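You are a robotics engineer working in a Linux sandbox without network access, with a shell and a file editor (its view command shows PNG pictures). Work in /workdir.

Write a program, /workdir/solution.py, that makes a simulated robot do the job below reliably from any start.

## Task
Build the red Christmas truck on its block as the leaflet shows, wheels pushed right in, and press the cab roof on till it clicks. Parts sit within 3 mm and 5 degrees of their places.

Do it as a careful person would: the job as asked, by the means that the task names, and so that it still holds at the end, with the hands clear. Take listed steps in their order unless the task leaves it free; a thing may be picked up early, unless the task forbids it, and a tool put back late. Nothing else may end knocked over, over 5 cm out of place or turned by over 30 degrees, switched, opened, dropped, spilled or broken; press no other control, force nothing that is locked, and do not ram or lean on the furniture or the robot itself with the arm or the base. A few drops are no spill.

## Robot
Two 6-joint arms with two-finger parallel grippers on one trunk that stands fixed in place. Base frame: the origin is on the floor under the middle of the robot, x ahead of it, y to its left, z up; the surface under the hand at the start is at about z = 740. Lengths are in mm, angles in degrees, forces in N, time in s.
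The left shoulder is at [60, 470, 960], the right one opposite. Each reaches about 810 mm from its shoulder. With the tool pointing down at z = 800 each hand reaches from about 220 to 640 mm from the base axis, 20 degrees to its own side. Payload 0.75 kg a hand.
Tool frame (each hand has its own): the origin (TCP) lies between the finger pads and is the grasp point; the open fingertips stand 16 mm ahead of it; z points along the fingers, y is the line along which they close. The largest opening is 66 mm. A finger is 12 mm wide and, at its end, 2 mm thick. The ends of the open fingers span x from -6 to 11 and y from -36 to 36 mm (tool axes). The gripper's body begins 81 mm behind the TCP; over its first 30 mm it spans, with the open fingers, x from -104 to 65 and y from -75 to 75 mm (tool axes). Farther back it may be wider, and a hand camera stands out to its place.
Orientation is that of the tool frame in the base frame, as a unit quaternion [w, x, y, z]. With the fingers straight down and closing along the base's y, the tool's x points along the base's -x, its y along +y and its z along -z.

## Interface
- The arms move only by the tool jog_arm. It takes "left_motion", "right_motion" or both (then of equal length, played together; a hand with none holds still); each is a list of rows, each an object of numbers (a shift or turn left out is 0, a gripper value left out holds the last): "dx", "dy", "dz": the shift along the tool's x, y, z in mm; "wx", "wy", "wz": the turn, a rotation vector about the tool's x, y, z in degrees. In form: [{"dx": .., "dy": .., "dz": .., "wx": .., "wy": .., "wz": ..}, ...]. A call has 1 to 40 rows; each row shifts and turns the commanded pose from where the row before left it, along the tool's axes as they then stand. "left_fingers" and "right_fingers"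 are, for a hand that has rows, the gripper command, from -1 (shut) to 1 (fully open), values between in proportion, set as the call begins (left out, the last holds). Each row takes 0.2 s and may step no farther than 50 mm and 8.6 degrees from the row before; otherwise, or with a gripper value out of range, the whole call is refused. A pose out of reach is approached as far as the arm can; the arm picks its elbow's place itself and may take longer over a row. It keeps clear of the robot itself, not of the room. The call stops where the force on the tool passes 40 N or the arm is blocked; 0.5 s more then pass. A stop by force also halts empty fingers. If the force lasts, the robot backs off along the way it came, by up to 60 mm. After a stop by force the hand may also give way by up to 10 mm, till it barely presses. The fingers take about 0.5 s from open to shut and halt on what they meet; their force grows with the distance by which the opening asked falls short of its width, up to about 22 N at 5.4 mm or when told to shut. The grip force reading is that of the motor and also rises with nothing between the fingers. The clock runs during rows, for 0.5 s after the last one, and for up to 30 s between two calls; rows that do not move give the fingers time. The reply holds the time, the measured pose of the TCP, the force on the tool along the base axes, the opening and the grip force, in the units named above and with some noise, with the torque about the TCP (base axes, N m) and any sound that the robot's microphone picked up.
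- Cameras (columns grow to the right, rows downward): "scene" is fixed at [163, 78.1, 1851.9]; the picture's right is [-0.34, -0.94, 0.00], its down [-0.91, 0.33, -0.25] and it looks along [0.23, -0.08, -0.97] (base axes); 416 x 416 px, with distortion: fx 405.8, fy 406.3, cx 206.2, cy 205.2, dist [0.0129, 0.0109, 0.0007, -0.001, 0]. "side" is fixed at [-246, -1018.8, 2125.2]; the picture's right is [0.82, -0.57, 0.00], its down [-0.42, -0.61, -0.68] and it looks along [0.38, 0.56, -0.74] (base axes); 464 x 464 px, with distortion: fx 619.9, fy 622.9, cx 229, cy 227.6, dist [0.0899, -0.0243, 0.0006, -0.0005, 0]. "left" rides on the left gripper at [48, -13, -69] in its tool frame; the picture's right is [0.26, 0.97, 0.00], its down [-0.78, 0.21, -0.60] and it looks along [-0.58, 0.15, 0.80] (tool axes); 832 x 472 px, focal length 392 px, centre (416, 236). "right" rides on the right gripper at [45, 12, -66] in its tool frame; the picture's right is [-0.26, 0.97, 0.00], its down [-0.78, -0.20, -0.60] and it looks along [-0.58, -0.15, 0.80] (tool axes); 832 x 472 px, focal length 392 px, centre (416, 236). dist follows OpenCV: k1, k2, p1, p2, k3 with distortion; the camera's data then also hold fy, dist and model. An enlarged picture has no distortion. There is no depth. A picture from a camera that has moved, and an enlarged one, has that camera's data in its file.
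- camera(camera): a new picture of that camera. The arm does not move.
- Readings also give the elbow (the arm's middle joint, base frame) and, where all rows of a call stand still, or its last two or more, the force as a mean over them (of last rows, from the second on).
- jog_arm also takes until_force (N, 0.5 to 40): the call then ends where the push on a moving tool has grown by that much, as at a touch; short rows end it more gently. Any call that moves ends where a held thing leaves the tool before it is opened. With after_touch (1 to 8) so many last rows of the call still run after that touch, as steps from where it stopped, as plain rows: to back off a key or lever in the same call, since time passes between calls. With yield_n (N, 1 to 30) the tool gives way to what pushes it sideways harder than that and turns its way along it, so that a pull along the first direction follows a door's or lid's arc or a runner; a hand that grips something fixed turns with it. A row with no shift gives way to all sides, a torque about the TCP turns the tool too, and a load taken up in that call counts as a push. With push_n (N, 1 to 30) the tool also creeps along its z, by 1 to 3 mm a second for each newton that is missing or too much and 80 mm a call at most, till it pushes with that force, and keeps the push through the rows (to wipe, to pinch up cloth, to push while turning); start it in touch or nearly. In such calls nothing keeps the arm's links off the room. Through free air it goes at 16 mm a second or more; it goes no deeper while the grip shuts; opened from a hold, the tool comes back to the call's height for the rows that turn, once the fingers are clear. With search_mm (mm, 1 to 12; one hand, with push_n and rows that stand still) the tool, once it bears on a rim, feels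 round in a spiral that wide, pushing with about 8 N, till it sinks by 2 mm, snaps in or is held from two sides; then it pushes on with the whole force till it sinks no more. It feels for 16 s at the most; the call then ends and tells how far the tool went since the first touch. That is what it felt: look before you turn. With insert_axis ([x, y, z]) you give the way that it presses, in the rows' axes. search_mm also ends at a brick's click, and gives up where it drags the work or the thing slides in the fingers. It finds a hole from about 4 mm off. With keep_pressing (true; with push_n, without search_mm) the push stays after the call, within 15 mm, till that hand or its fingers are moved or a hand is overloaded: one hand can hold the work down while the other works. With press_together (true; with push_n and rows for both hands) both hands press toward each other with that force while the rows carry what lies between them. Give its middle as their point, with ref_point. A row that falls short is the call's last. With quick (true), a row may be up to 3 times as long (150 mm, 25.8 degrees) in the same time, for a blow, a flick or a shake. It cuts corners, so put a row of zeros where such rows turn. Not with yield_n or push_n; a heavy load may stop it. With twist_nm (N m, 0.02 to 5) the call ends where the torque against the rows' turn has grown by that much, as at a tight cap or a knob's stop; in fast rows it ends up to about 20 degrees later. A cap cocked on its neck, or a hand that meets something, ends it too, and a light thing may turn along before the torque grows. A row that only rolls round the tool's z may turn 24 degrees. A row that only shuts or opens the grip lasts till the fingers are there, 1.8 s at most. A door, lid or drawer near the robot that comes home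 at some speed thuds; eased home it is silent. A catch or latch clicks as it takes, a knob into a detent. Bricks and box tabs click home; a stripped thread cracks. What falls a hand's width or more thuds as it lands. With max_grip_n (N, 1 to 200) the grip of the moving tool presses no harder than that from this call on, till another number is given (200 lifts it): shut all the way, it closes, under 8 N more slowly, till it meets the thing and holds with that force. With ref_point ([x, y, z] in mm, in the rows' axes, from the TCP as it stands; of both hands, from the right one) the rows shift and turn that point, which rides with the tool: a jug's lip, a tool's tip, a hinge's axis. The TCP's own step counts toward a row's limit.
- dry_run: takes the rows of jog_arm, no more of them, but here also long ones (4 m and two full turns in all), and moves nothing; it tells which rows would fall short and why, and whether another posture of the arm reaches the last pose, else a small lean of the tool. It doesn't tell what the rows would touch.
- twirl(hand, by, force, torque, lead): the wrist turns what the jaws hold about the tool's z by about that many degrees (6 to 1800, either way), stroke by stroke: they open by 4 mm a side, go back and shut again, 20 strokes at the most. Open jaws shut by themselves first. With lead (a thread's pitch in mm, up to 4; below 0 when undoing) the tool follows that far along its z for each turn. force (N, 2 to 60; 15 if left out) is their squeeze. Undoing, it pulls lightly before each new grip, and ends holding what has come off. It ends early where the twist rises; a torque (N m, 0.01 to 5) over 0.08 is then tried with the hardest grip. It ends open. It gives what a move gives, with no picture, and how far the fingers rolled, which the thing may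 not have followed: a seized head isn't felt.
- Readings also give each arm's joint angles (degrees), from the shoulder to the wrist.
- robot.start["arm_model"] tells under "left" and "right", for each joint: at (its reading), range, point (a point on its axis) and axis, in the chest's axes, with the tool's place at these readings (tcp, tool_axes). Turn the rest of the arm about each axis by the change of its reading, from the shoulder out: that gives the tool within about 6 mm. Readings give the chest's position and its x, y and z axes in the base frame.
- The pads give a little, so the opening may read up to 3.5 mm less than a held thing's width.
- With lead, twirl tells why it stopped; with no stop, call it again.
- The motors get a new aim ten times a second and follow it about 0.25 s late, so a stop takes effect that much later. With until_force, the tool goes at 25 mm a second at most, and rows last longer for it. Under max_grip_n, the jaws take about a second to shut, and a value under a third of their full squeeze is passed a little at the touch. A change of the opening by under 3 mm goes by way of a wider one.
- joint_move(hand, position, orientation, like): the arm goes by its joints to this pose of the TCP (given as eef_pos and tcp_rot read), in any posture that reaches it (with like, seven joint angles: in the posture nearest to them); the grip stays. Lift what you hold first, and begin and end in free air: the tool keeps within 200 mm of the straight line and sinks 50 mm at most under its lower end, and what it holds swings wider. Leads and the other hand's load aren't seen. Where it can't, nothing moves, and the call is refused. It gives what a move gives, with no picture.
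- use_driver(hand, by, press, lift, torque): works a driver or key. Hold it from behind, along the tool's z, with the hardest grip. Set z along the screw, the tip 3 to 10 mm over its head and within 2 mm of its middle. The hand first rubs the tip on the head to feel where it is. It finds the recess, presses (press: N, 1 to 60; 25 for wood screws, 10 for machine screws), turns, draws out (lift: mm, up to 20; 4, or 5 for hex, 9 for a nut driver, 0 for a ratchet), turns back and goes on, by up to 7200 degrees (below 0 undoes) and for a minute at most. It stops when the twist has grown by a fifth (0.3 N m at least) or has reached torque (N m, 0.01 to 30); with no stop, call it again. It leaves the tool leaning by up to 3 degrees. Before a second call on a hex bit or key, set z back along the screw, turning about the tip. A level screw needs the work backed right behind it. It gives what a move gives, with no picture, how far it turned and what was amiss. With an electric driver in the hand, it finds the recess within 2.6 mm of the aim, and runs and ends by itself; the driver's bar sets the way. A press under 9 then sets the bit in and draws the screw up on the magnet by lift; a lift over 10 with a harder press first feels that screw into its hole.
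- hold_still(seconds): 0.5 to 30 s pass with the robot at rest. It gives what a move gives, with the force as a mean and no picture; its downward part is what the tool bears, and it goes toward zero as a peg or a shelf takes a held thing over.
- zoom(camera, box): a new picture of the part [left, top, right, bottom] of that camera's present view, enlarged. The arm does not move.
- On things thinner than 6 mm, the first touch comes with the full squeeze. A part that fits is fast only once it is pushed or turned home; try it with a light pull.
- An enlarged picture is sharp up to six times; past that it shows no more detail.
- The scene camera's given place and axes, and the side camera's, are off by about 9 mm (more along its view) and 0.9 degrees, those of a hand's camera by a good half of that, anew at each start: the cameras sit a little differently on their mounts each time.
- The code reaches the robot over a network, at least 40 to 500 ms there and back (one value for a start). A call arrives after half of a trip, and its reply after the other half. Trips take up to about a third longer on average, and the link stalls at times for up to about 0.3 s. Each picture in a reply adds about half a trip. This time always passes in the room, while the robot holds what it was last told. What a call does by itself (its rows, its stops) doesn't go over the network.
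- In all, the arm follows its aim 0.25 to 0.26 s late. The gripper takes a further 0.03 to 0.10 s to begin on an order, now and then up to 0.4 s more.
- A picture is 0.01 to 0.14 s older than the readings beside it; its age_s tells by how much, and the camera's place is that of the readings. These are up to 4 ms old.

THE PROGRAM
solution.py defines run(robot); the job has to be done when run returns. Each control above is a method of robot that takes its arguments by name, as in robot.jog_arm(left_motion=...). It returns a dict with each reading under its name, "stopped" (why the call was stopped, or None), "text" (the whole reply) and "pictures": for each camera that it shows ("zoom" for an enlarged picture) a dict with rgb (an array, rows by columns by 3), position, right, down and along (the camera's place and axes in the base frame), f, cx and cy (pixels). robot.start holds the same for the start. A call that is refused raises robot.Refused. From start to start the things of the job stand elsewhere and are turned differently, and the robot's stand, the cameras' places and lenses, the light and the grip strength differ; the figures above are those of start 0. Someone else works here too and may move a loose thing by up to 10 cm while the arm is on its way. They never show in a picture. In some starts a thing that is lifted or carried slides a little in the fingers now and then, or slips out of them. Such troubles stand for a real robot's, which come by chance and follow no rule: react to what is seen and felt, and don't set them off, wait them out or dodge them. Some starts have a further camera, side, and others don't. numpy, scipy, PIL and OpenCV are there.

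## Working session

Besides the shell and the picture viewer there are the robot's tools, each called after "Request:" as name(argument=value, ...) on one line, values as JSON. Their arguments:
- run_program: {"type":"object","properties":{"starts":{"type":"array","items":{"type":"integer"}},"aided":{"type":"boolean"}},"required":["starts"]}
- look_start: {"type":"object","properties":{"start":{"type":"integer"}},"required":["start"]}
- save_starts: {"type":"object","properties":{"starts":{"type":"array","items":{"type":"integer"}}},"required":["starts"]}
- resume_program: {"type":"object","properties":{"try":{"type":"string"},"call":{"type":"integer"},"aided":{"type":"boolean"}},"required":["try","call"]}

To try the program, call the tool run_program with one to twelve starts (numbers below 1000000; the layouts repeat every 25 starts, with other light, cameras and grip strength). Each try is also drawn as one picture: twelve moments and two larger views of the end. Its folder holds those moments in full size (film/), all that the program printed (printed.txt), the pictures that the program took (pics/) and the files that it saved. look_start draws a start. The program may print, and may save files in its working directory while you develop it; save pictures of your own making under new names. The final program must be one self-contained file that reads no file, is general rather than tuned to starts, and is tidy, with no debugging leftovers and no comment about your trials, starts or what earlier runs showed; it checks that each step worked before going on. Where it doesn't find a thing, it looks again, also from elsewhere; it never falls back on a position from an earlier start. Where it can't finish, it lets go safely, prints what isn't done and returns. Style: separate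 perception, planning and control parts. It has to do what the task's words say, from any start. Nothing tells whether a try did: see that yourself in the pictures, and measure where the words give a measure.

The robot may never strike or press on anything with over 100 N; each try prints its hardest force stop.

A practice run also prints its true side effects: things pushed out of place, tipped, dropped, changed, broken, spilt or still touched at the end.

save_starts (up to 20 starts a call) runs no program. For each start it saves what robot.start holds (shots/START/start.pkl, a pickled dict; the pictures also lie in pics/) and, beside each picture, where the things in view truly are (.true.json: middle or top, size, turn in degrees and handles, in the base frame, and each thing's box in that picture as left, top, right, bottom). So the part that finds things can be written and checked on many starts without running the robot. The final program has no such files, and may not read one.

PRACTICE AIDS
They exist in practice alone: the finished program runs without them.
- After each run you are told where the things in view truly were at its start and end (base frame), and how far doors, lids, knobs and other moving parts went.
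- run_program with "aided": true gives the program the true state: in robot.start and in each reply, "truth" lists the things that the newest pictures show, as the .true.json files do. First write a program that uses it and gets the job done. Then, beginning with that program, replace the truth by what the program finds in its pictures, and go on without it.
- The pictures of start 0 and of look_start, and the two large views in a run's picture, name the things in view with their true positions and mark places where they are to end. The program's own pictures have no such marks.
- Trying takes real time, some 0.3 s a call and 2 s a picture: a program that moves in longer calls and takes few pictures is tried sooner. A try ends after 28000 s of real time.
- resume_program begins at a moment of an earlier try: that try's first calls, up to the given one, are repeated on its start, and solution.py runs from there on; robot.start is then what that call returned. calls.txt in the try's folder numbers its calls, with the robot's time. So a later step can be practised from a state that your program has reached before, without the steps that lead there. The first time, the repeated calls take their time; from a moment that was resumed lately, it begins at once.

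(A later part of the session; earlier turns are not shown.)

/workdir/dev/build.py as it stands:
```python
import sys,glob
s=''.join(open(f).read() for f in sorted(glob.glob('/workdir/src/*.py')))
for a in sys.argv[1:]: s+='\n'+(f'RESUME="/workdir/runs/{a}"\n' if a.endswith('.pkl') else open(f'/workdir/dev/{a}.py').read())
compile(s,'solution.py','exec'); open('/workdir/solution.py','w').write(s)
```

```bash
cd /workdir && cat src/55_survey.py src/42_eyes.py
```

```text
# ======================================================================================
# Perception: finding the board and the loose parts
# ======================================================================================

BOARD_HEIGHT = 749
BENCH_LOW, BENCH_HIGH = np.array([-225, -470]), np.array([330, 430])


def likelihood(tones, expected, brightness_spread, colour_spread):
    spread = np.concatenate([np.full(np.shape(expected)[:-1] + (1,), brightness_spread),
                             colour_spread * (1 + 1.6 * np.abs(expected[..., 1:]))], -1)
    return np.exp(-0.5 * np.sum(((tones - expected) / spread) ** 2, -1)) / spread.prod(-1)


def blurred(image, width):
    return cv2.GaussianBlur(image.astype(np.float32), (0, 0), width)


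class Finder:
    """Looks in one view for loose parts, where the colours are not those of the things known."""

    CELL = 1.7
    SURE, FAIR = 0.6, 0.38

    def __init__(self, world, view):
        self.world, self.view = world, view
        self.eye = view.camera.pose[:3, 3]
        self.shrink = self.CELL * view.focal[0] / self.eye[2]
        self.ground, self.props = Relief(world.things), Relief([])
        self.props.height = cv2.dilate(self.ground.height, np.ones((9, 9)))
        self.ground.height = cv2.erode(self.ground.height, np.ones((5, 5)))
        rgb = cv2.resize(view.rgb, None, fx=1 / self.shrink, fy=1 / self.shrink, interpolation=cv2.INTER_AREA)
        size = rgb.shape[:2]
        self.rays = view.rays((np.indices(size)[::-1].reshape(2, -1).T + 0.5) * self.shrink - 0.5)
        met = [cast(world.things + view.screens, self.eye, rays) for rays in np.array_split(self.rays, 20)]
        depth, material, normal, _ = (np.concatenate(column) for column in zip(*met))
        spots = apply(inv(world.bench.pose), self.eye + depth[:, None] * self.rays)
        off_board = norm(np.maximum(np.abs(spots) - (175, 305, 130), 0), axis=1)
        on_bench = (np.all((spots[:, :2] > BENCH_LOW) & (spots[:, :2] < BENCH_HIGH), 1)
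                    & ((spots[:, 2] < 40) | (off_board == 0)) & (material != ROBOT))
        self.chance = (on_bench * np.exp(-off_board / 150)).reshape(size)
        self.material = material.reshape(size)
        colours = shaded(material, normal).reshape(*size, 3)
        plain = np.isin(self.material, (BOARD, TABLE)) & (self.chance > 0)
        self.tones = tone(rgb * (np.median(colours[plain] / (rgb[plain] + 1.0), 0) if plain.any() else 1))
        self.usual = self._background(tone(colours))
        self._evidence = {}

    def _background(self, expected):
        """How likely each pixel is without a part there, in the light that falls about it or in shadow."""
        for material in (BOARD, TABLE):
            here = self.material == material
            if here.any():
                offset = self.tones - expected
                typical = np.median(offset[here], 0)
                fits = (here & (norm(offset - typical, axis=-1) < 0.2))[..., None]
                expected[here] += ((blurred(offset * fits, 18) + 0.02 * typical)
                                   / (blurred(fits, 18)[..., None] + 0.02))[here]
        plain = np.isin(self.material, (BOARD, TABLE))
        return 1 + np.where(plain, 0.8 * likelihood(self.tones, expected, 0.05, 0.04)
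                            + 0.2 * likelihood(self.tones, expected - 0.25 * X, 0.16, 0.06),
                            likelihood(self.tones, expected, 0.2, 0.07))

    def evidence(self, material):
        """How much each pixel speaks for a side face and for a top face of this material."""
        if material not in self._evidence:
            side, top = tone(shaded([material] * 2, np.array([X, Z])))
            odds = np.array([likelihood(self.tones, side, 0.2, 0.07), likelihood(self.tones, top, 0.14, 0.07)])
            self._evidence[material] = np.clip(np.log((0.3 + odds) / self.usual) - 0.7, -2, 2)
        taken = cv2.dilate((self.material == material).astype(np.uint8), np.ones((3, 3))) > 0
        return np.where(taken, np.minimum(self._evidence[material], -0.3), self._evidence[material])

    def claim(self, part):
        self.world.parts.append(part)
        _, material, _, owner = cast([part], self.eye, self.rays)
        self.material = np.where(owner >= 0, material, self.material.ravel()).reshape(self.material.shape)

    def _seeds(self, kind):
        """The rays to the likeliest spots: patches of the part's colour and of about its size."""
        material = np.bincount(kind.shape.skin(5)[2]).argmax()
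        signs = np.maximum(self.evidence(material), 0).mean(0)
        width = np.median(kind.shape.high - kind.shape.low) / 3.5 / self.CELL
        blobs = ((blurred(signs, width) - blurred(signs, 2.5 * width)) * self.chance).astype(np.float32)
        for _ in range(10):
            row, column = np.unravel_index(blobs.argmax(), blobs.shape)
            if blobs[row, column] > 0.03:
                yield self.rays[blobs.argmax()]
            cv2.circle(blobs, (int(column), int(row)), int(0.7 * kind.shape.radius / self.CELL), 0, -1)

    @staticmethod
    def _offsets(shape, turns):
        points = np.vstack([shape.skin(shape.radius / 5)[0], shape.corners[::len(shape.corners) // 60 + 1]])
        return (points - shape.middle) @ np.swapaxes(turns, 1, 2)

    def _lowered(self, shape, turns, rays):
        """Poses with the part's middle on these rays, as low as what is under it allows."""
        offsets = self._offsets(shape, turns)
        heights = -offsets[..., 2].min(1)
        for again in (True, True, False):
            middles = self.eye + rays * ((heights - self.eye[2]) / rays[:, 2])[:, None]
            if again:
                heights = (self.ground.under(middles[:, None] + offsets) - offsets[..., 2]).max(1)
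        poses = np.tile(np.eye(4), (len(rays), 1, 1))
        poses[:, :3, :3], poses[:, :3, 3] = turns, middles - turns @ shape.middle
        return poses

    def _imbalance(self, shape, poses):
        """From 0 where a part would stay as it is, to 1 where it would surely topple."""
        offsets = self._offsets(shape, poses[:, :3, :3])
        points = apply_all(poses, shape.middle[None]) + offsets
        gaps = np.maximum(points[..., 2] - self.props.under(points) - 1, 0)
        sideways = rot(np.outer(range(0, 360, 30), Z)) @ X
        borne = (offsets @ sideways.T - 5 * gaps[..., None]).max(1).min(1)
        return np.clip(-borne / 8, 0, 1)

    def _maps(self, shape, blur):
        materials = np.unique(shape.skin(shape.radius / 11)[2])
        return materials, np.array([[blurred(face, blur / self.CELL) for face in self.evidence(material)]
                                    for material in materials])

    def _cover(self, shape, poses, maps):
        """The evidence at points of the part's skin for each pose, and the area that each point shows."""
        points, normals, materials = shape.skin(shape.radius / 11)
        points, normals = apply_all(poses, points), normals @ np.swapaxes(poses[:, :3, :3], 1, 2)
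        facing = np.einsum("nmk,nk->nm", normals, unit(self.eye - poses[:, :3, 3]))
        cells = np.clip(((self.view.project(points)[0] + 0.5) / self.shrink).astype(int),
                        0, np.subtract(self.material.shape[::-1], 1))
        return (maps[1][np.searchsorted(maps[0], materials), (normals[..., 2] > 0.5).astype(int),
                        cells[..., 1], cells[..., 0]], np.maximum(facing, 0))

    def guesses(self, kind, seed):
        """A few unlike poses near a seed in which the part covers much of its colour.

        Upright, lying and leaning poses are bred apart, since they often look much alike.
        """
        shape, random, count = kind.shape, np.random.default_rng(0), 3000
        reach = self.eye[2] / -seed[2]
        family = np.arange(count) % 3
        turns = rot(np.outer(random.uniform(0, 360, count), Z))
        turns[family == 1] @= random.choice([swing(up, Z) for up in (X, -X, Y, -Y, -Z)], count // 3)
        turns[family == 2] = Rotation.random(count // 3, random).as_matrix()
        rays = unit(seed + random.normal(size=(count, 3)) * shape.radius / 6 / reach)
        for blur in (5, 3.5, 2.5, 1.8, 1.2, 0.8):
            poses = self._lowered(shape, turns, rays)
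            values, areas = self._cover(shape, poses, self._maps(shape, blur))
            scores = np.sum((values + 0.25 * blur - 0.4 * self._imbalance(shape, poses)[:, None]) * areas, 1)
            best = np.concatenate([self._unlike(kind, turns, np.where(family == k, scores, -np.inf), many)
                                   for k, many in enumerate((1 + blur, 1 + 2 * blur, 2 + 3 * blur))])
            parents = np.repeat(best, 30)
            family = family[parents]
            noise = random.normal(size=(len(parents), 6)) * (np.arange(len(parents)) % 30 > 0)[:, None]
            noise[family < 2, 3:5] = 0
            turns = rot(noise[:, 3:] * (2, 2, 1) * blur / shape.radius / RAD) @ turns[parents]
            rays = unit(rays[parents] + noise[:, :3] * 0.7 * blur / reach)
        return poses[best[scores[best] > 0.4 * scores.max()]]

    @staticmethod
    def _unlike(kind, turns, scores, count):
        """The indices of the best attitudes that are not nearly the same."""
        scores, best = scores.copy(), []
        while len(best) < count and scores.max() > -np.inf:
            best.append(scores.argmax())
            twins = turns[best[-1]] @ kind.twins[:, :3, :3]
            scores[np.einsum("tij,nij->nt", twins, turns).max(1) > 1 + 2 * np.cos(25 * RAD)] = -np.inf
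        return np.array(best)

    def judge(self, part):
        """Brings a part onto its edges and rates it by them and by its colour."""
        fit = Fit([self.view], [part], self.world.things + [part], {part: part.spread})
        match, count = fit.search(300).refine((4, 3), most=300).support()
        values, areas = self._cover(part.shape, part.pose[None], self._maps(part.shape, 0.8))
        filled = np.interp(np.average(values > -1, weights=areas), (0.2, 0.55, 1), (0, 0.85, 1))
        return match * filled * (count > Eyes.FEWEST_POINTS)

    def _best(self, kind, poses):
        rated = [(0.0, None)]
        for where in poses:
            part = Part(kind, where)
            is_level = np.abs(where[2, :3]).max() > 0.9999
            part.loosen(1.2, 1 if is_level else 3, 2 if is_level else 8, 3)
            favour = (0.02 * is_level + 0.02 * (where[2, 2] > 0.99)
                      + 0.1 * any(where is held for held in HOLDERS.get(kind, []))
                      - 0.08 * self._imbalance(kind.shape, where[None])[0])
            rated.append((self.judge(part) + favour, part))
        return max(rated, key=lambda pair: pair[0])

    def find(self, kind):
        """Adds the parts of this kind that the world lacks, as far as they show."""
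        world, doubtful = self.world, []
        places = [[where] for where in HOLDERS.get(kind, [])]
        places += [[seat.pose] for seat in world.seats if seat.kind is kind and not seat.part]
        for poses in itertools.chain(places, (self.guesses(kind, seed) for seed in self._seeds(kind))):
            rating, part = self._best(kind, poses)
            if rating > self.SURE:
                self._accept(part, rating)
            elif rating > self.FAIR:
                doubtful.append((rating, part))
            if not world.lacks(kind):
                return
        for rating, part in sorted(doubtful, key=lambda pair: -pair[0]):
            if world.lacks(kind):
                self._accept(part, rating)

    def _accept(self, part, rating):
        points = apply(part.pose, part.shape.skin(5)[0])
        if all(np.mean(other.shape.distance(apply(inv(other.pose), points)) < 4) < 0.3
               for other in self.world.loose):
            tilt = angle(part.pose[:3, :3] @ part.kind.axis, Z) - angle(part.kind.axis, Z)
            part.match = rating
            part.is_doubtful = rating < self.SURE or abs(tilt) > 5 or part.kind is RAIL
            self.claim(part)

    def find_all(self):
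        for kind in (CAB, HOOD, BED_SIDE, ROOF, TREE, WHEEL, TAILGATE, GRILLE, RAIL):
            if self.world.lacks(kind):
                self.find(kind)


def reconsider(world, part, views):
    """Works a doubtful part's pose out afresh from several near views. Tells whether it is there at all."""
    kind, random = part.kind, np.random.default_rng(0)
    world.parts.remove(part)
    finders = [Finder(world, view) for view in views]
    world.parts.append(part)
    poses = [part.pose, *(held for held in HOLDERS.get(kind, []) if gap(held, part.pose)[0] < 60)]
    for finder in finders:
        poses += list(finder.guesses(kind, unit(part.middle - finder.eye)))
    spread = spread_about(kind.shape.middle, np.eye(3), (2, 2, 2, 8 if kind is RAIL else 4, 4, 4))
    slack = {view.camera: (0.7, 0.7, 0.7, 0.01, 0.01, 0.01) for view in views[1:]}
    skin = cloud(kind.shape, 5)

    def rated(where):
        part.pose = where
        fit = Fit(views, [part], world.things, {part: spread, **slack}).search(400).refine(most=250)
        points = apply(part.pose, skin)
        lift = np.min(points[:, 2] - finders[0].ground.under(points))
        score = edges_explained(views, part, world.things) * np.interp(lift, (-12, -2, 4, 15), (0.5, 1, 1, 0.6))
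        out = score, fit.support()[0], part.pose
        fit.undo()
        return out

    best = []
    for _ in range(3):
        best = sorted(best + [rated(where) for where in poses], key=lambda rating: -rating[0])[:3]
        poses = [twisted(where, twist) for _, _, where in best
                 for twist in random.multivariate_normal(np.zeros(6), 3 * spread, 3)]
        poses += [where @ kind.lookalike for _, _, where in best if kind.lookalike is not None]
    _, part.match, part.pose = best[0]
    part.spread = spread / 9
    return part.match > Eyes.GOOD_MATCH


class Surveyor:
    """Looks over the whole bench with the scene camera, while the arms are out of its way."""

    PIXELS_PER_MM = 1.3

    def __init__(self, robot, world):
        self.robot, self.world = robot, world

    def _overview(self):
        return self.robot.camera(camera="scene")["pictures"]["scene"]

    def _mosaic(self, overview):
        """One sharp view of the bench, put together from enlargements of like exposure."""
        world = self.world
        coarse = View(overview, world.scene_camera)
        zoom = self.PIXELS_PER_MM * norm(world.scene_camera.pose[:3, 3]) / coarse.focal[0]
        spots = np.mgrid[BENCH_LOW[0]:BENCH_HIGH[0]:30j, BENCH_LOW[1]:BENCH_HIGH[1]:40j, 0:1].reshape(3, -1).T
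        pixels = np.clip(coarse.project(apply(world.bench.pose, spots))[0], 0, coarse.size - 1)
        low, side = pixels.min(0), np.round(coarse.size / zoom)
        size = (zoom * (pixels.max(0) - low)).astype(int)
        centre, focal = zoom * (coarse.centre - low), zoom * coarse.focal[0]

        def warped(view):
            scale = focal / view.focal
            return cv2.warpAffine(np.dstack([view.rgb, np.full(view.rgb.shape[:2], 255, np.uint8)]),
                                  np.c_[np.diag(scale), centre - scale * view.centre], size, flags=cv2.INTER_CUBIC)

        rgb = warped(coarse)[..., :3].copy()
        for cell in np.unique((pixels - low) // (side - 3), axis=0):
            corner = np.clip(np.round(low + cell * (side - 3) - 1), 0, coarse.size - side)
            picture = self.robot.zoom(camera="scene", box=[*corner.tolist(), *(corner + side).tolist()])
            tile = warped(View(picture["pictures"]["zoom"], None))
            here = tile[..., 3] == 255
            rgb[here] = np.clip(tile[here, :3] * (rgb[here].mean(0) / tile[here, :3].mean(0)), 0, 255)
        return View({"rgb": rgb, "f": focal, "cx": centre[0] + 0.5, "cy": centre[1] + 0.5}, world.scene_camera)

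    @staticmethod
    def _board_middle(overview):
        """Where in the robot's base frame a board-sized patch is warmer in colour than its border."""
        view = View(overview, Frame(camera_pose(overview)))
        spots = np.mgrid[0:1000:5, -700:700:5, BOARD_HEIGHT:BOARD_HEIGHT + 1][..., 0].transpose(1, 2, 0)
        warmth = sample(view.tones(1), view.project(spots)[0])[..., 2]
        inner, outer = (cv2.boxFilter(warmth, -1, size, normalize=False) for size in ((121, 69), (135, 83)))
        contrast = inner / (121 * 69) - (outer - inner) / (135 * 83 - 121 * 69)
        return spots[50:-50, 70:-70].reshape(-1, 3)[contrast[50:-50, 70:-70].argmax()]

    def find_board(self):
        """Finds where the scene camera and the robot are, seen from the board. Tells whether it did."""
        world, overview = self.world, self._overview()
        given, pivot = camera_pose(overview), Frame()
        world.scene_camera = camera = Frame(pose(-self._board_middle(overview)) @ given, pivot)
        marks, scenery = [world.board, world.chassis], [world.table, world.board, world.chassis]
        for across, swivel in ((20, 4), (8, 1.5)):
            Fit([View(overview, camera)], marks, scenery, {pivot: (across, across, 12, 0.6, 0.6, swivel)}).search()
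        view = self._mosaic(overview)
        for _ in range(2):
            fit = Fit([view], marks, scenery, {pivot: (5, 5, 12, 0.7, 0.7, 0.7)}).search().refine()
        camera.attach(world.bench)
        heading = levelled(camera.pose @ inv(given))[:3, :3]
        world.place_robot(pose(camera.pose[:3, 3] - heading @ given[:3, 3], heading))
        if fit.support()[0] < Eyes.GOOD_MATCH:
            return False
        for body, across, swivel in ((world.leaflet, 25, 8), (world.leaflet, 6, 2), (world.divider, 5, 2)):
            Fit([view], [body], world.things, {body: (across, across, 0.1, 0.1, 0.1, swivel)}).search().refine()
        self._find_parts(view)
        return True

    def survey(self):
        view = self._mosaic(self._overview())
        find_slide(self.world, [view], (4, 15, 40))
        self._find_parts(view)

    def _find_parts(self, view):
        world = self.world
        known = world.loose
        world.parts = [part for part in world.parts if part not in known]
        finder = Finder(world, view.freeze(world.arms))
        for part in known:
            part.loosen(1.2, 0.3, 0.5, 2)
            if finder.judge(part) > (finder.SURE + finder.FAIR) / 2:
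                finder.claim(part)
        finder.find_all()
        world.jostle_truck(0.5)
        world.needs_survey = False


def find_slide(world, views, distances):
    """Finds out whether the board has slid on the table, by about one of these distances."""
    before, best, found = world.bench.local, 0.55, None
    marks = [world.board] + [body for body in world.things if body.rides_on(world.chassis)]
    for distance in distances:
        for across in (distance, distance / 4):
            spread = (across, across, 1, 0.05, 0.05, min(across / 5, 3))
            fit = Fit(views, marks, world.scenery, {world.bench: spread}).search(2500).refine()
        if fit.support(world.board)[0] > best:
            best, found = fit.support(world.board)[0] + 0.03, levelled(world.bench.local @ inv(before))
        world.bench.local = before
    if found is not None:
        world.shift_bench(found)


def tell_from_lookalike(views, part, scenery):
    """Turns a part over if it then explains clearly more of the views."""
    if isinstance(part, Part) and part.kind.lookalike is not None:
        before = edges_explained(views, part, scenery)
        part.relabel(part.kind.lookalike)
        if edges_explained(views, part, scenery) < before + 12:
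            part.relabel(part.kind.lookalike)


class Eyes:
    """Keeps the world up to date from the pictures of the hands' cameras."""

    GOOD_MATCH, FEWEST_POINTS = 0.42, 20

    def __init__(self, robot, world):
        self.robot, self.world = robot, world
        self.last_view, self.surprises = None, 0

    def find_mount(self, hand, picture):
        """Finds how the camera sits on the hand, from where the fingers show in its picture."""
        tool = Frame()
        camera = Frame(hand.given_mount, tool)
        fingers = [Body("finger", finger_shape(side), pose(side * hand.opening / 2 * Y))
                   for side in (1, -1)]
        for finger in fingers:
            finger.shape.keep_edges(finger.shape.edges[:, 2] > -35)
        fit = Fit([View(picture, camera)], fingers, fingers, {tool: (4, 3, 5, 0.3, 0.3, 0.3)})
        fit.search().refine((10, 6, 3, 3))
        hand.camera.local = camera.pose

    def look(self, hand, subject=None, reply=None):
        """Fits the hand and the things near it to a new picture. Tells whether the subject showed."""
        world, model = self.world, hand.model
        picture = (reply or self.robot.camera(camera=hand.side))["pictures"][hand.side]
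        model.trim = np.eye(4)
        hand.place()
        self.last_view = View(picture, hand.camera)
        views = [self.last_view]
        spread = 2 * model.uncertainty(hand.joints)
        self.surprises = self.surprises + 1 if self._find_hand(views, hand, spread) < 0.5 else 0
        if self.surprises:
            hand.place()
            if self.surprises > 2 or world.chassis.doubt > 1.5:
                find_slide(world, views, (8,))
            spread = spread + np.diag([4, 4, 4, 0, 0, 0])
            self._find_hand(views, hand, spread)
        near = [world.chassis] + [part for part in world.parts if part.seat or part is subject
                                  or norm((part.middle - hand.tool.pose[:3, 3])[:2]) < 150]
        near = [body for body in near if self._find(views, body, body is subject)]
        self.fit = fit = Fit(views, [world.board, *near], world.scenery,
                             {hand.tool: spread, **{body: body.spread for body in near}})
        fit.refine((6, 3))
        for k, body in enumerate(near, 1):
            body.match = fit.support(body)[0]
            if body.match > self.GOOD_MATCH:
                body.spread = fit.covariance[6 * k:6 * k + 6, 6 * k:6 * k + 6]
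            more = 1 if body.match > self.GOOD_MATCH else 4
            body.loosen(*more * np.array((0.2, 0.01, 0.01, 0.1) if body is world.chassis else [0.2] * 4))
        world.chassis.local = levelled(world.chassis.local, DECK)
        model.learn(hand.joints, hand.tool.local,
                    np.linalg.inv(fit.covariance[:6, :6]) - np.linalg.inv(spread))
        self.last_view.freeze(world.arms)
        return subject in near and subject.match > self.GOOD_MATCH

    def _find_hand(self, views, hand, spread):
        world = self.world
        marks = [world.board] + [body for body in (world.chassis, *world.parts) if body is not hand.held]
        if np.trace(spread[:3, :3]) > 4:
            Fit(views, marks, world.scenery, {hand.tool: spread}).search(1500 if hand.model.sightings else 6000)
            Fit(views, marks, world.scenery, {hand.tool: 0.2 * spread}).search().refine()
        fit = Fit(views, [world.board], world.scenery, {hand.tool: spread}).refine((6,), most=400)
        match, count = fit.support()
        return match if count > 2 * self.FEWEST_POINTS else 1

    def _find(self, views, body, persist):
        """Tells whether a body is in view; one whose place is in doubt is brought onto its edges."""
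        scenery = self.world.scenery
        riders = [other for other in self.world.things if other.rides_on(body)]
        body.match = None
        if sum(len(Outline(views[0], rider, scenery, 100)) for rider in riders) < self.FEWEST_POINTS:
            return False
        if body.doubt < 0.8 and not persist:
            return True
        body.match, found = 0, None
        for wider in (1, 8, 50)[:3 if persist else 1]:
            fit = Fit(views, riders, scenery, {body: wider * body.spread})
            searched = wider > 1 or body.doubt >= 0.8
            if searched:
                fit.search(500 if wider == 1 else 2500)
            match = fit.refine((6, 3), most=300).support()[0]
            if match > body.match + 0.08:
                body.match, found = match, searched and (body.local, wider * body.spread)
            fit.undo()
            if body.match > 0.62:
                break
        if found and body.match > self.GOOD_MATCH:
            body.local, body.spread = found
            tell_from_lookalike(views, body, scenery)
        return body.match > self.GOOD_MATCH
```

```bash
cd /workdir && python dev/build.py hook && rm -rf runs/01[0-9]_* runs/02[0-4]_* && df -h /workdir | tail -1 && cat dev/sum.py dev/lg.sh dev/ck.py
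```

```text
/dev/vda        252G  4.1G   78G   6% /
# one line per carry
import sys,re,glob
for d in sorted(sum((glob.glob(f'/workdir/runs/{a}') for a in sys.argv[1:]),[])):
    out=d.split('/')[-1]
    for l in open(d+'/log.txt'):
        t,l=l[:6].strip(),l[6:].strip(); w=l.split(' ')
        if w[0]=='==': m=re.match(r'== (.*?) [\d.]+s (.*?)( \[|$)',l); out+=f"\n{t.split('.')[0]} {m[1]}"+('' if m[2] in m[1] else f'({m[2]})')+('' if 'short' in l else '>rest')
        elif w[0]=='peck': out+=' +' if w[1]=='True' else ' -'
        elif w[0]=='misfit': out+=f" {w[1][0]}"+re.sub(r'\.?\s+',' ',l[l.index('['):]).replace('[ ','[').replace(' 0.',' .').replace('[0.','[.')
        elif w[0] in('BENCH','SURVEY','INSPECT'): out+=' '+w[0][:4]+(w[1] if w[0]!='BENCH' else '')
        elif w[0] in('MISHAP','TEXT','CRASH','END'): out+=' '+l[:50].replace('MISHAP','!')
        elif w[0] in('PRESS','OFF'): out+=' '+w[0]
    print(out)
# lg RUN t0 t1 [grep]
awk -v a=$2 -v b=$3 '$1+0>=a && $1+0<=b' /workdir/runs/$1/log.txt | grep -E "${4:-.}" | sed -E 's/ +/ /g; s/\[ /[/g; s/ \]/]/g; s/([0-9])\.([] ])/\1\2/g; s/([^0-9])0\./\1./g; s/^ ?([0-9]+)\.[0-9]/\1/' | cut -c1-150
# exec this, then J=ck('025_start27', n or None for last)
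import os,sys,glob
os.makedirs('/tmp/ck_start0',exist_ok=True); os.chdir('/tmp/ck_start0')
exec(compile(''.join(open(f).read() for f in sorted(glob.glob('/workdir/src/*.py')))+'\n'+open('/workdir/dev/hook.py').read(),'all.py','exec'))
def ck(run,n=None):
    N=sorted(int(f.split('ck')[-1][:-4]) for f in glob.glob(f'/workdir/runs/{run}/ck*.pkl')); n=N[-1] if n is None else min(N,key=lambda k:abs(k-n))
    J=load_state(f'/workdir/runs/{run}/ck{n}.pkl')
    for w in J.workers: w.planner=Planner(w.hand)
    for p in J.world.parts: p.times_aside=getattr(p,'times_aside',0)
    J.planners=[w.planner for w in J.workers]
    return J
```

Request:
run_program(starts=[54,56,57,66,70,72])

```text
start 54: the program ran to its end; ended at 2062 s after 794 calls; force stops 0; side effects: none; picture: runs/027_start54/film.png
truly, at the start (base frame, mm): truck wheel middle [390.0, 124.0, 771.0], turned 180.0 degrees; truck wheel middle [468.0, 108.0, 771.0], turned -172.0 degrees; bed side middle [574.0, 160.0, 766.0], turned 159.0 degrees; stake rail middle [578.0, 81.0, 771.0], turned -173.0 degrees; little fir tree middle [716.0, 299.0, 790.0], turned 60.0 degrees; truck wheel middle [347.0, -131.0, 762.0], turned -98.0 degrees; truck wheel middle [522.0, -195.0, 771.0], turned -85.0 degrees; bed side middle [464.0, -265.0, 766.0], turned 82.0 degrees; stake rail middle [539.0, -136.0, 771.0], turned 168.0 degrees; little fir tree middle [758.0, -251.0, 760.0], turned 80.0 degrees; truck hood middle [399.0, 247.0, 768.0], turned -61.0 degrees; truck cab middle [552.0, -264.0, 789.0], turned 88.0 degrees; radiator grille middle [500.0, 245.0, 773.0], turned 0.0 degrees; tailgate middle [570.0, 260.0, 773.0], turned 0.0 degrees; cab roof middle [375.0, -257.0, 756.0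], turned -100.0 degrees; truck chassis middle [522.0, 0.0, 781.0], turned 0.0 degrees
truly, at the end (base frame, mm): truck wheel middle [521.0, 39.0, 775.0], turned -176.0 degrees; truck wheel middle [367.0, 36.0, 775.0], turned -179.0 degrees; bed side middle [521.0, 42.0, 802.0], turned -179.0 degrees; stake rail middle [523.0, -36.0, 827.0], turned 1.0 degrees; little fir tree middle [548.0, 0.0, 826.0], turned 7.0 degrees; truck wheel middle [523.0, -40.0, 775.0], turned -1.0 degrees; truck wheel middle [369.0, -43.0, 775.0], turned 3.0 degrees; bed side middle [523.0, -44.0, 802.0], turned 1.0 degrees; stake rail middle [521.0, 34.0, 827.0], turned -179.0 degrees; little fir tree middle [496.0, -1.0, 826.0], turned 96.0 degrees; truck hood middle [368.0, -4.0, 804.0], turned 2.0 degrees; truck cab middle [433.0, -2.0, 825.0], turned 1.0 degrees; radiator grille middle [328.0, -5.0, 797.0], turned 1.0 degrees; tailgate middle [572.0, 1.0, 797.0], turned 1.0 degrees; cab roof middle [433.0, -2.0, 864.0], turned -179.0 degrees; cross panel middle [497.0, -815.0, 804.0], turned -90.0 degrees
At the cab: the right arm was stopped: stopped in row 5 (right hand): the arm was blocked; the commanded pose is now the measured one.
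At the left stake rail: the right arm can't reach.
At the right stake rail: the right arm was stopped: stopped in row 4 (right hand): the held thing left the tool; the commanded pose is now the measured one.
At the board: the right arm was stopped: stopped in row 5 (right hand): the arm was blocked (hand on something outside); the commanded pose is now the measured one.
At the board: the right arm was stopped: stopped in row 5 (right hand): the arm was blocked (hand on something outside); the commanded pose is now the measured one.
At the board: the right arm was stopped: stopped in row 5 (right hand): the arm was blocked (hand on something outside); the commanded pose is now the measured one.
The truck is built.

start 56: the program ran to its end; ended at 1132 s after 558 calls; force stops 0; side effects: none; picture: runs/027_start56/film.png
truly, at the start (base frame, mm): truck wheel middle [340.0, 124.0, 771.0], turned 180.0 degrees; truck wheel middle [421.0, 76.0, 771.0], turned -172.0 degrees; bed side middle [608.0, 85.0, 766.0], turned -2.0 degrees; stake rail middle [575.0, 195.0, 775.0], turned 0.0 degrees; little fir tree middle [451.0, 164.0, 799.0], turned 51.0 degrees; truck wheel middle [340.0, -124.0, 771.0], turned 0.0 degrees; truck wheel middle [420.0, -124.0, 771.0], turned 0.0 degrees; bed side middle [550.0, -130.0, 766.0], turned 0.0 degrees; stake rail middle [637.0, -325.0, 762.0], turned 12.0 degrees; little fir tree middle [676.0, -260.0, 790.0], turned -123.0 degrees; truck hood middle [371.0, 271.0, 768.0], turned 31.0 degrees; truck cab middle [475.0, -265.0, 789.0], turned -13.0 degrees; radiator grille middle [450.0, 245.0, 773.0], turned 0.0 degrees; tailgate middle [520.0, 260.0, 773.0], turned 0.0 degrees; cab roof middle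 [322.0, -244.0, 756.0], turned 25.0 degrees; truck chassis middle [472.0, 0.0, 781.0], turned 0.0 degrees
truly, at the end (base frame, mm): truck wheel middle [552.0, 41.0, 775.0], turned -176.0 degrees; truck wheel middle [399.0, 38.0, 775.0], turned -179.0 degrees; bed side middle [555.0, -41.0, 802.0], turned 1.0 degrees; stake rail middle [578.0, 198.0, 775.0], turned 2.0 degrees; little fir tree middle [579.0, 3.0, 826.0], turned -170.0 degrees; truck wheel middle [555.0, -37.0, 775.0], turned 0.0 degrees; truck wheel middle [401.0, -41.0, 775.0], turned 2.0 degrees; bed side middle [552.0, 45.0, 802.0], turned -178.0 degrees; stake rail middle [637.0, -325.0, 762.0], turned 12.0 degrees; little fir tree middle [677.0, -260.0, 790.0], turned -123.0 degrees; truck hood middle [400.0, -2.0, 804.0], turned 1.0 degrees; truck cab middle [464.0, -1.0, 825.0], turned 2.0 degrees; radiator grille middle [360.0, -3.0, 797.0], turned 2.0 degrees; tailgate middle [604.0, 3.0, 797.0], turned 2.0 degrees; cab roof middle [464.0, -1.0, 864.0], turned 1.0 degrees; cross panel middle [447.0, -815.0, 804.0], turned -90.0 degrees
At the rear tree: the rear tree doesn't sit right.
At the rear tree: the rear tree doesn't sit right.
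At the rear tree: the rear tree doesn't sit right.
At the rear tree: the rear tree doesn't sit right.
At the rear tree: the rear tree doesn't sit right.
At the rear tree: the rear tree doesn't sit right.
At the rear tree: the rear tree doesn't sit right.
Not done: rear tree, front tree, left stake rail, right stake rail.

start 57: the program ran to its end; ended at 904 s after 397 calls; force stops 0; side effects: none; picture: runs/027_start57/film.png
truly, at the start (base frame, mm): truck wheel middle [382.0, 219.0, 771.0], turned 66.0 degrees; truck wheel middle [500.0, 179.0, 771.0], turned 44.0 degrees; bed side middle [626.0, 171.0, 766.0], turned 5.0 degrees; stake rail middle [625.0, 245.0, 775.0], turned 0.0 degrees; little fir tree middle [715.0, 348.0, 790.0], turned 44.0 degrees; truck wheel middle [356.0, -129.0, 771.0], turned -157.0 degrees; truck wheel middle [470.0, -74.0, 771.0], turned 0.0 degrees; bed side middle [624.0, -65.0, 766.0], turned 101.0 degrees; stake rail middle [688.0, -251.0, 762.0], turned 66.0 degrees; little fir tree middle [576.0, -246.0, 799.0], turned -43.0 degrees; truck hood middle [389.0, 332.0, 768.0], turned 49.0 degrees; truck cab middle [503.0, -195.0, 789.0], turned -2.0 degrees; radiator grille middle [500.0, 295.0, 773.0], turned 0.0 degrees; tailgate middle [570.0, 310.0, 773.0], turned 0.0 degrees; cab roof middle [385.0, -225.0, 756.0], turned -90.0 degrees; cross panel middle [497.0, -765.0, 804.0], turned -90.0 degrees
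truly, at the end (base frame, mm): truck wheel middle [393.0, 114.0, 767.0], turned -70.0 degrees; truck wheel middle [568.0, 120.0, 767.0], turned -122.0 degrees; bed side middle [611.0, 172.0, 766.0], turned 6.0 degrees; stake rail middle [609.0, 246.0, 775.0], turned 0.0 degrees; little fir tree middle [715.0, 348.0, 790.0], turned 44.0 degrees; truck wheel middle [483.0, -39.0, 782.0], turned -19.0 degrees; truck wheel middle [337.0, 9.0, 779.0], turned -17.0 degrees; bed side middle [521.0, -107.0, 766.0], turned 30.0 degrees; stake rail middle [688.0, -251.0, 762.0], turned 66.0 degrees; little fir tree middle [563.0, -245.0, 799.0], turned -43.0 degrees; truck hood middle [372.0, 332.0, 768.0], turned 49.0 degrees; truck cab middle [490.0, -196.0, 789.0], turned -3.0 degrees; radiator grille middle [484.0, 295.0, 773.0], turned 0.0 degrees; tailgate middle [554.0, 311.0, 773.0], turned 0.0 degrees; cab roof middle [371.0, -225.0, 756.0], turned -89.0 degrees; cross panel middle [497.0, -765.0, 804.0], turned -90.0 degrees
At the cab: the fingers missed the peg.
At the cab: the fingers missed the peg.
At the cab: the fingers missed the peg.
At the cab: the fingers missed the peg.
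At the cab: the fingers missed the peg.
At the cab: the fingers missed the peg.
At the cab: the fingers missed the peg.
At the cab: the fingers missed the peg.
At the cab: the fingers missed the peg.
At the cab: the fingers missed the peg.
At the cab: the fingers missed the peg.
At the cab: the fingers missed the peg.
At the cab: the fingers missed the peg.
At the cab: the fingers missed the peg.
At the board: the left arm fell short of its goal.
At the board: the left arm fell short of its goal.
At the board: the left arm fell short of its goal.
Not done: cab, hood, roof, grille, left bed side, right bed side, tailgate, rear tree, front tree, left stake rail, right stake rail.

start 66: the program ran to its end; ended at 1086 s after 478 calls; force stops 0; side effects: none; picture: runs/027_start66/film.png
truly, at the start (base frame, mm): truck wheel middle [290.0, 124.0, 771.0], turned -180.0 degrees; truck wheel middle [352.0, 131.0, 771.0], turned 70.0 degrees; bed side middle [543.0, 135.0, 766.0], turned -165.0 degrees; stake rail middle [587.0, 313.0, 762.0], turned -3.0 degrees; little fir tree middle [415.0, 102.0, 799.0], turned 89.0 degrees; truck wheel middle [221.0, -84.0, 758.0], turned -84.0 degrees; truck wheel middle [386.0, -137.0, 771.0], turned -67.0 degrees; bed side middle [500.0, -130.0, 766.0], turned 0.0 degrees; stake rail middle [590.0, -7.0, 771.0], turned 99.0 degrees; little fir tree middle [624.0, -290.0, 790.0], turned -45.0 degrees; truck hood middle [327.0, 247.0, 768.0], turned -12.0 degrees; truck cab middle [389.0, -267.0, 789.0], turned -150.0 degrees; radiator grille middle [400.0, 245.0, 773.0], turned 0.0 degrees; tailgate middle [470.0, 260.0, 773.0], turned 0.0 degrees; cab roof middle [260.0, -271.0, 756.0], turned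 -86.0 degrees; truck chassis middle [422.0, 0.0, 781.0], turned 0.0 degrees
truly, at the end (base frame, mm): truck wheel middle [496.0, 40.0, 775.0], turned -178.0 degrees; truck wheel middle [342.0, 36.0, 775.0], turned -179.0 degrees; bed side middle [496.0, 45.0, 802.0], turned -178.0 degrees; stake rail middle [587.0, 313.0, 762.0], turned -3.0 degrees; little fir tree middle [523.0, 3.0, 826.0], turned -162.0 degrees; truck wheel middle [498.0, -37.0, 775.0], turned -178.0 degrees; truck wheel middle [344.0, -41.0, 775.0], turned 1.0 degrees; bed side middle [499.0, -41.0, 802.0], turned 1.0 degrees; stake rail middle [590.0, -7.0, 771.0], turned 98.0 degrees; little fir tree middle [624.0, -290.0, 790.0], turned -45.0 degrees; truck hood middle [344.0, -3.0, 804.0], turned 2.0 degrees; truck cab middle [408.0, -1.0, 825.0], turned -178.0 degrees; radiator grille middle [303.0, -4.0, 797.0], turned 2.0 degrees; tailgate middle [547.0, 3.0, 797.0], turned 2.0 degrees; cab roof middle [408.0, -1.0, 864.0], turned -178.0 degrees; cross panel middle [397.0, -815.0, 804.0], turned -90.0 degrees
At the rear tree: the rear tree doesn't sit right.
At the rear tree: the rear tree doesn't sit right.
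At the rear tree: the rear tree doesn't sit right.
At the rear tree: the rear tree doesn't sit right.
At the rear tree: the rear tree doesn't sit right.
At the rear tree: the rear tree doesn't sit right.
At the rear tree: the rear tree doesn't sit right.
Not done: rear tree, front tree, left stake rail, right stake rail.

start 70: the program ran to its end; ended at 1733 s after 858 calls; force stops 1, the hardest at 40 N; side effects: none; picture: runs/027_start70/film.png
truly, at the start (base frame, mm): truck wheel middle [340.0, 174.0, 771.0], turned -180.0 degrees; truck wheel middle [441.0, 142.0, 772.0], turned 98.0 degrees; bed side middle [464.0, -20.0, 766.0], turned 0.0 degrees; stake rail middle [636.0, 301.0, 771.0], turned 104.0 degrees; little fir tree middle [648.0, 34.0, 799.0], turned -49.0 degrees; truck wheel middle [340.0, -74.0, 771.0], turned 0.0 degrees; truck wheel middle [420.0, -74.0, 771.0], turned 0.0 degrees; bed side middle [599.0, -73.0, 766.0], turned -174.0 degrees; stake rail middle [531.0, -169.0, 771.0], turned 121.0 degrees; little fir tree middle [748.0, -239.0, 757.0], turned 102.0 degrees; truck hood middle [326.0, 272.0, 768.0], turned 174.0 degrees; truck cab middle [430.0, -190.0, 789.0], turned 0.0 degrees; radiator grille middle [450.0, 295.0, 773.0], turned 0.0 degrees; tailgate middle [520.0, 310.0, 773.0], turned 0.0 degrees; cab roof middle [318.0, -153.0, 756.0], turned -123.0 degrees; truck chassis middle [472.0, 50.0, 781.0], turned 0.0 degrees
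truly, at the end (base frame, mm): truck wheel middle [538.0, 14.0, 775.0], turned -1.0 degrees; truck wheel middle [384.0, 92.0, 775.0], turned 176.0 degrees; bed side middle [538.0, 96.0, 802.0], turned -180.0 degrees; stake rail middle [648.0, 308.0, 750.0], turned 91.0 degrees; little fir tree middle [690.0, 40.0, 757.0], turned -94.0 degrees; truck wheel middle [384.0, 14.0, 775.0], turned 0.0 degrees; truck wheel middle [538.0, 93.0, 775.0], turned -179.0 degrees; bed side middle [537.0, 10.0, 802.0], turned 0.0 degrees; stake rail middle [531.0, -164.0, 771.0], turned 123.0 degrees; little fir tree middle [564.0, 52.0, 826.0], turned 100.0 degrees; truck hood middle [384.0, 53.0, 804.0], turned 0.0 degrees; truck cab middle [449.0, 52.0, 825.0], turned 0.0 degrees; radiator grille middle [344.0, 53.0, 797.0], turned 0.0 degrees; tailgate middle [588.0, 52.0, 797.0], turned 0.0 degrees; cab roof middle [449.0, 52.0, 864.0], turned 179.0 degrees; cross panel middle [447.0, -765.0, 804.0], turned -90.0 degrees
At the front left wheel: the wheel lies otherwise than it seemed.
At the rear right wheel: the wheel lies otherwise than it seemed.
At the front tree: no tree can be brought to its place.
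At the front tree: no tree can be brought to its place.
At the front tree: no tree can be brought to its place.
At the front tree: no tree can be brought to its place.
At the front tree: no tree can be brought to its place.
At the front tree: no tree can be brought to its place.
At the front tree: no tree can be brought to its place.
At the front tree: no tree can be brought to its place.
At the front tree: no tree can be brought to its place.
At the front tree: no tree can be brought to its place.
At the front tree: no tree can be brought to its place.
At the front tree: no tree can be brought to its place.
At the front tree: no tree can be brought to its place.
At the front tree: no tree can be brought to its place.
At the board: the left arm was stopped: stopped in row 5 (left hand): the force on the tool passed its limit at 40 N (the readings are from after the stop); the commanded pose is now the measured one.
Not done: front tree, left stake rail, right stake rail.

start 72: the program ran to its end; ended at 1124 s after 521 calls; force stops 0; side effects: none; picture: runs/027_start72/film.png
truly, at the start (base frame, mm): truck wheel middle [290.0, 174.0, 771.0], turned 180.0 degrees; truck wheel middle [370.0, 174.0, 771.0], turned 180.0 degrees; bed side middle [542.0, 213.0, 766.0], turned -172.0 degrees; stake rail middle [599.0, 86.0, 771.0], turned 89.0 degrees; little fir tree middle [422.0, 234.0, 799.0], turned 13.0 degrees; truck wheel middle [259.0, -123.0, 771.0], turned 109.0 degrees; truck wheel middle [388.0, -90.0, 771.0], turned -88.0 degrees; bed side middle [567.0, -50.0, 766.0], turned 33.0 degrees; stake rail middle [514.0, -275.0, 752.0], turned -6.0 degrees; little fir tree middle [298.0, -185.0, 799.0], turned -3.0 degrees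; truck hood middle [310.0, 286.0, 768.0], turned 0.0 degrees; truck cab middle [378.0, -219.0, 789.0], turned -103.0 degrees; radiator grille middle [400.0, 295.0, 773.0], turned 0.0 degrees; tailgate middle [470.0, 310.0, 773.0], turned 0.0 degrees; cab roof middle [259.0, -274.0, 753.0], turned 178.0 degrees; truck chassis middle [422.0, 50.0, 781.0], turned 0.0 degrees
truly, at the end (base frame, mm): truck wheel middle [497.0, 89.0, 775.0], turned -179.0 degrees; truck wheel middle [343.0, 90.0, 775.0], turned 180.0 degrees; bed side middle [497.0, 93.0, 802.0], turned 180.0 degrees; stake rail middle [599.0, 86.0, 771.0], turned 89.0 degrees; little fir tree middle [523.0, 49.0, 826.0], turned -13.0 degrees; truck wheel middle [496.0, 11.0, 775.0], turned -2.0 degrees; truck wheel middle [342.0, 13.0, 775.0], turned -2.0 degrees; bed side middle [496.0, 7.0, 802.0], turned -1.0 degrees; stake rail middle [514.0, -275.0, 752.0], turned -6.0 degrees; little fir tree middle [471.0, 50.0, 826.0], turned 16.0 degrees; truck hood middle [343.0, 51.0, 804.0], turned -1.0 degrees; truck cab middle [408.0, 51.0, 825.0], turned 0.0 degrees; radiator grille middle [303.0, 52.0, 797.0], turned -1.0 degrees; tailgate middle [547.0, 49.0, 797.0], turned -1.0 degrees; cab roof middle [408.0, 51.0, 864.0], turned 0.0 degrees; cross panel middle [397.0, -765.0, 804.0], turned -90.0 degrees
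At the roof: no roof can be brought to its place.
At the roof: no roof can be brought to its place.
At the rear tree: the rear tree doesn't sit right.
At the rear tree: the rear tree doesn't sit right.
At the rear tree: the rear tree doesn't sit right.
At the front tree: the front tree doesn't sit right.
At the front tree: the front tree doesn't sit right.
At the front tree: the front tree doesn't sit right.
At the front tree: the front tree doesn't sit right.
At the front tree: the front tree doesn't sit right.
At the front tree: the front tree doesn't sit right.
At the front tree: the front tree doesn't sit right.
Not done: front tree, left stake rail, right stake rail.
```

```bash
cd /workdir && python dev/sum.py '027_start56' '027_start57' '027_start54' | cut -c1-260
```

```text
027_start54 SURVL1
13 front left wheel + f[1.8 .6 .6] c[1.1 .3 1.1] PRESS c[.5 .4 .6]
142 rear left wheel(stake rail)>rest INSPL17
152 rear left wheel(stake rail)>rest
194 rear left wheel + f[2.4 .6 1 ] c[.5 .4 .6]
269 front right wheel + f[.4 .7 1.3] c[.8 .4 1.7]
363 rear right wheel + f[.1 .5 .4] c[.2 .4 2.2] TEXT ['stopped in row 5 (right hand): the arm was  ! the right arm was stopped: stopped in row 5 BENC BENC SURVL47
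515 cab + f[.4 .1 .5] c[.3 .1 .3]
605 hood + f[-0.2 .5 .5] c[-0.5 .4 .4]
680 roof TEXT ['heard: snap'] + f[.7 .1 .3] c[.5 .1 .7]
747 grille + f[4.2 .6 .3] c[1.7 .3 .4] PRESS c[1.4 .4 .4]
856 left bed side + f[.9 .3 .2] c[-0.2 .4 .3]
934 right bed side - f[10.3 1.5 .7] + f[-0.5 .5 .6] c[-0.4 .4 .3]
1032 tailgate f[5 1.4 4 ] - f[7.3 1.2 4.2] - f[11.1 2 4.6] - f[10.3 2.2 4.6] + f[4.5 1.7 3.7] c[.7 .6 1.7] INSPL117
1234 rear tree + f[.9 .3 .2] c[.7 .4 .2]
1321 front tree>rest
1368 front tree + f[.8 1 .1] c[.3 .5 .2] INSPL140
1452 left stake rail OFF ! the right arm can't reach BENC SURVL150 INSPL154 INSPL158
1573 left stake rail>rest
1632 left stake rail + f[.4 .2 .7] c[.5 .6 .9]
1723 right stake rail>rest TEXT ['stopped in row 4 (right hand): the held thi ! the right arm was stopped: stopped in row 4 BENC SURVL176 INSPL180
1781 right stake rail>rest
1829 right stake rail + f[-0.2 .4 .2] c[.2 .2 .2] TEXT ['stopped in row 5 (right hand): the arm was  ! the right arm was stopped: stopped in row 5 BENC BENC SURVL197 TEXT ['stopped in row 5 (right hand): the arm was  ! the right arm was stopped: stopped in row
027_start56 SURVL1
12 front left wheel + f[.3 .7 .4] c[.7 .5 .9]
96 rear left wheel(bed side)>rest
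127 rear left wheel + f[.3 .4 .8] c[.3 .5 1.5]
181 front right wheel + f[1 1.1 .6] c[1.2 .2 1 ] PRESS c[.6 .2 1.4]
272 rear right wheel + f[.7 .6 .7] c[.3 .3 2 ] BENC BENC SURVL43
380 cab - f[11.2 1.7 .6] - f[12.2 3 .9] - f[11.4 1.6 .3] - f[11.4 .7 .4] + f[.4 .2 .8] c[.3 .1 .7]
518 hood + f[0 .4 .3] c[-0.2 .3 .4]
571 roof + f[1.1 .3 .4] TEXT ['heard: snap'] c[.3 .1 1.1]
629 grille + f[3.6 .6 1.3] c[1.3 .1 .5] PRESS c[1.1 .1 .4]
722 left bed side>rest
761 left bed side + f[-0.1 .4 .3] c[-0.3 .3 .2]
828 right bed side + f[-0.2 .2 .8] c[-0.2 .3 .3]
899 tailgate + f[1 .4 .2] c[.1 .3 1.1]
978 rear tree - f[10.2 3.2 .9] + f[1.8 .8 .4] c[1.3 .6 .2] ! the rear tree doesn't sit right c[1.3 .6 .2] ! the rear tree doesn't sit right c[1.7 .6 .2] ! the rear tree doesn't sit right c[1.8 .6 .3] ! the rear tree doesn't sit right c[1.8 .6 .3] ! the rear tr
027_start57 SURVL1
9 front left wheel - f[20.3 3.5 .8] - f[20.5 1.2 .6] - f[21.4 4.7 1 ] + f[.3 .7 .6] c[.9 .6 1 ]
171 rear left wheel + f[1.2 1 .8] c[.2 .6 1.3]
245 front right wheel + f[.2 .7 .3] c[.4 .6 1.2]
322 rear right wheel(bed side)>rest
368 rear right wheel + f[7 1.4 2.8] c[6.2 .2 3.1] PRESS c[.2 .1 2.3] BENC BENC SURVL49 ! the fingers missed the peg ! the fingers missed the peg ! the fingers missed the peg ! the fingers missed the peg ! the fingers missed the peg ! the fingers missed the peg
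```

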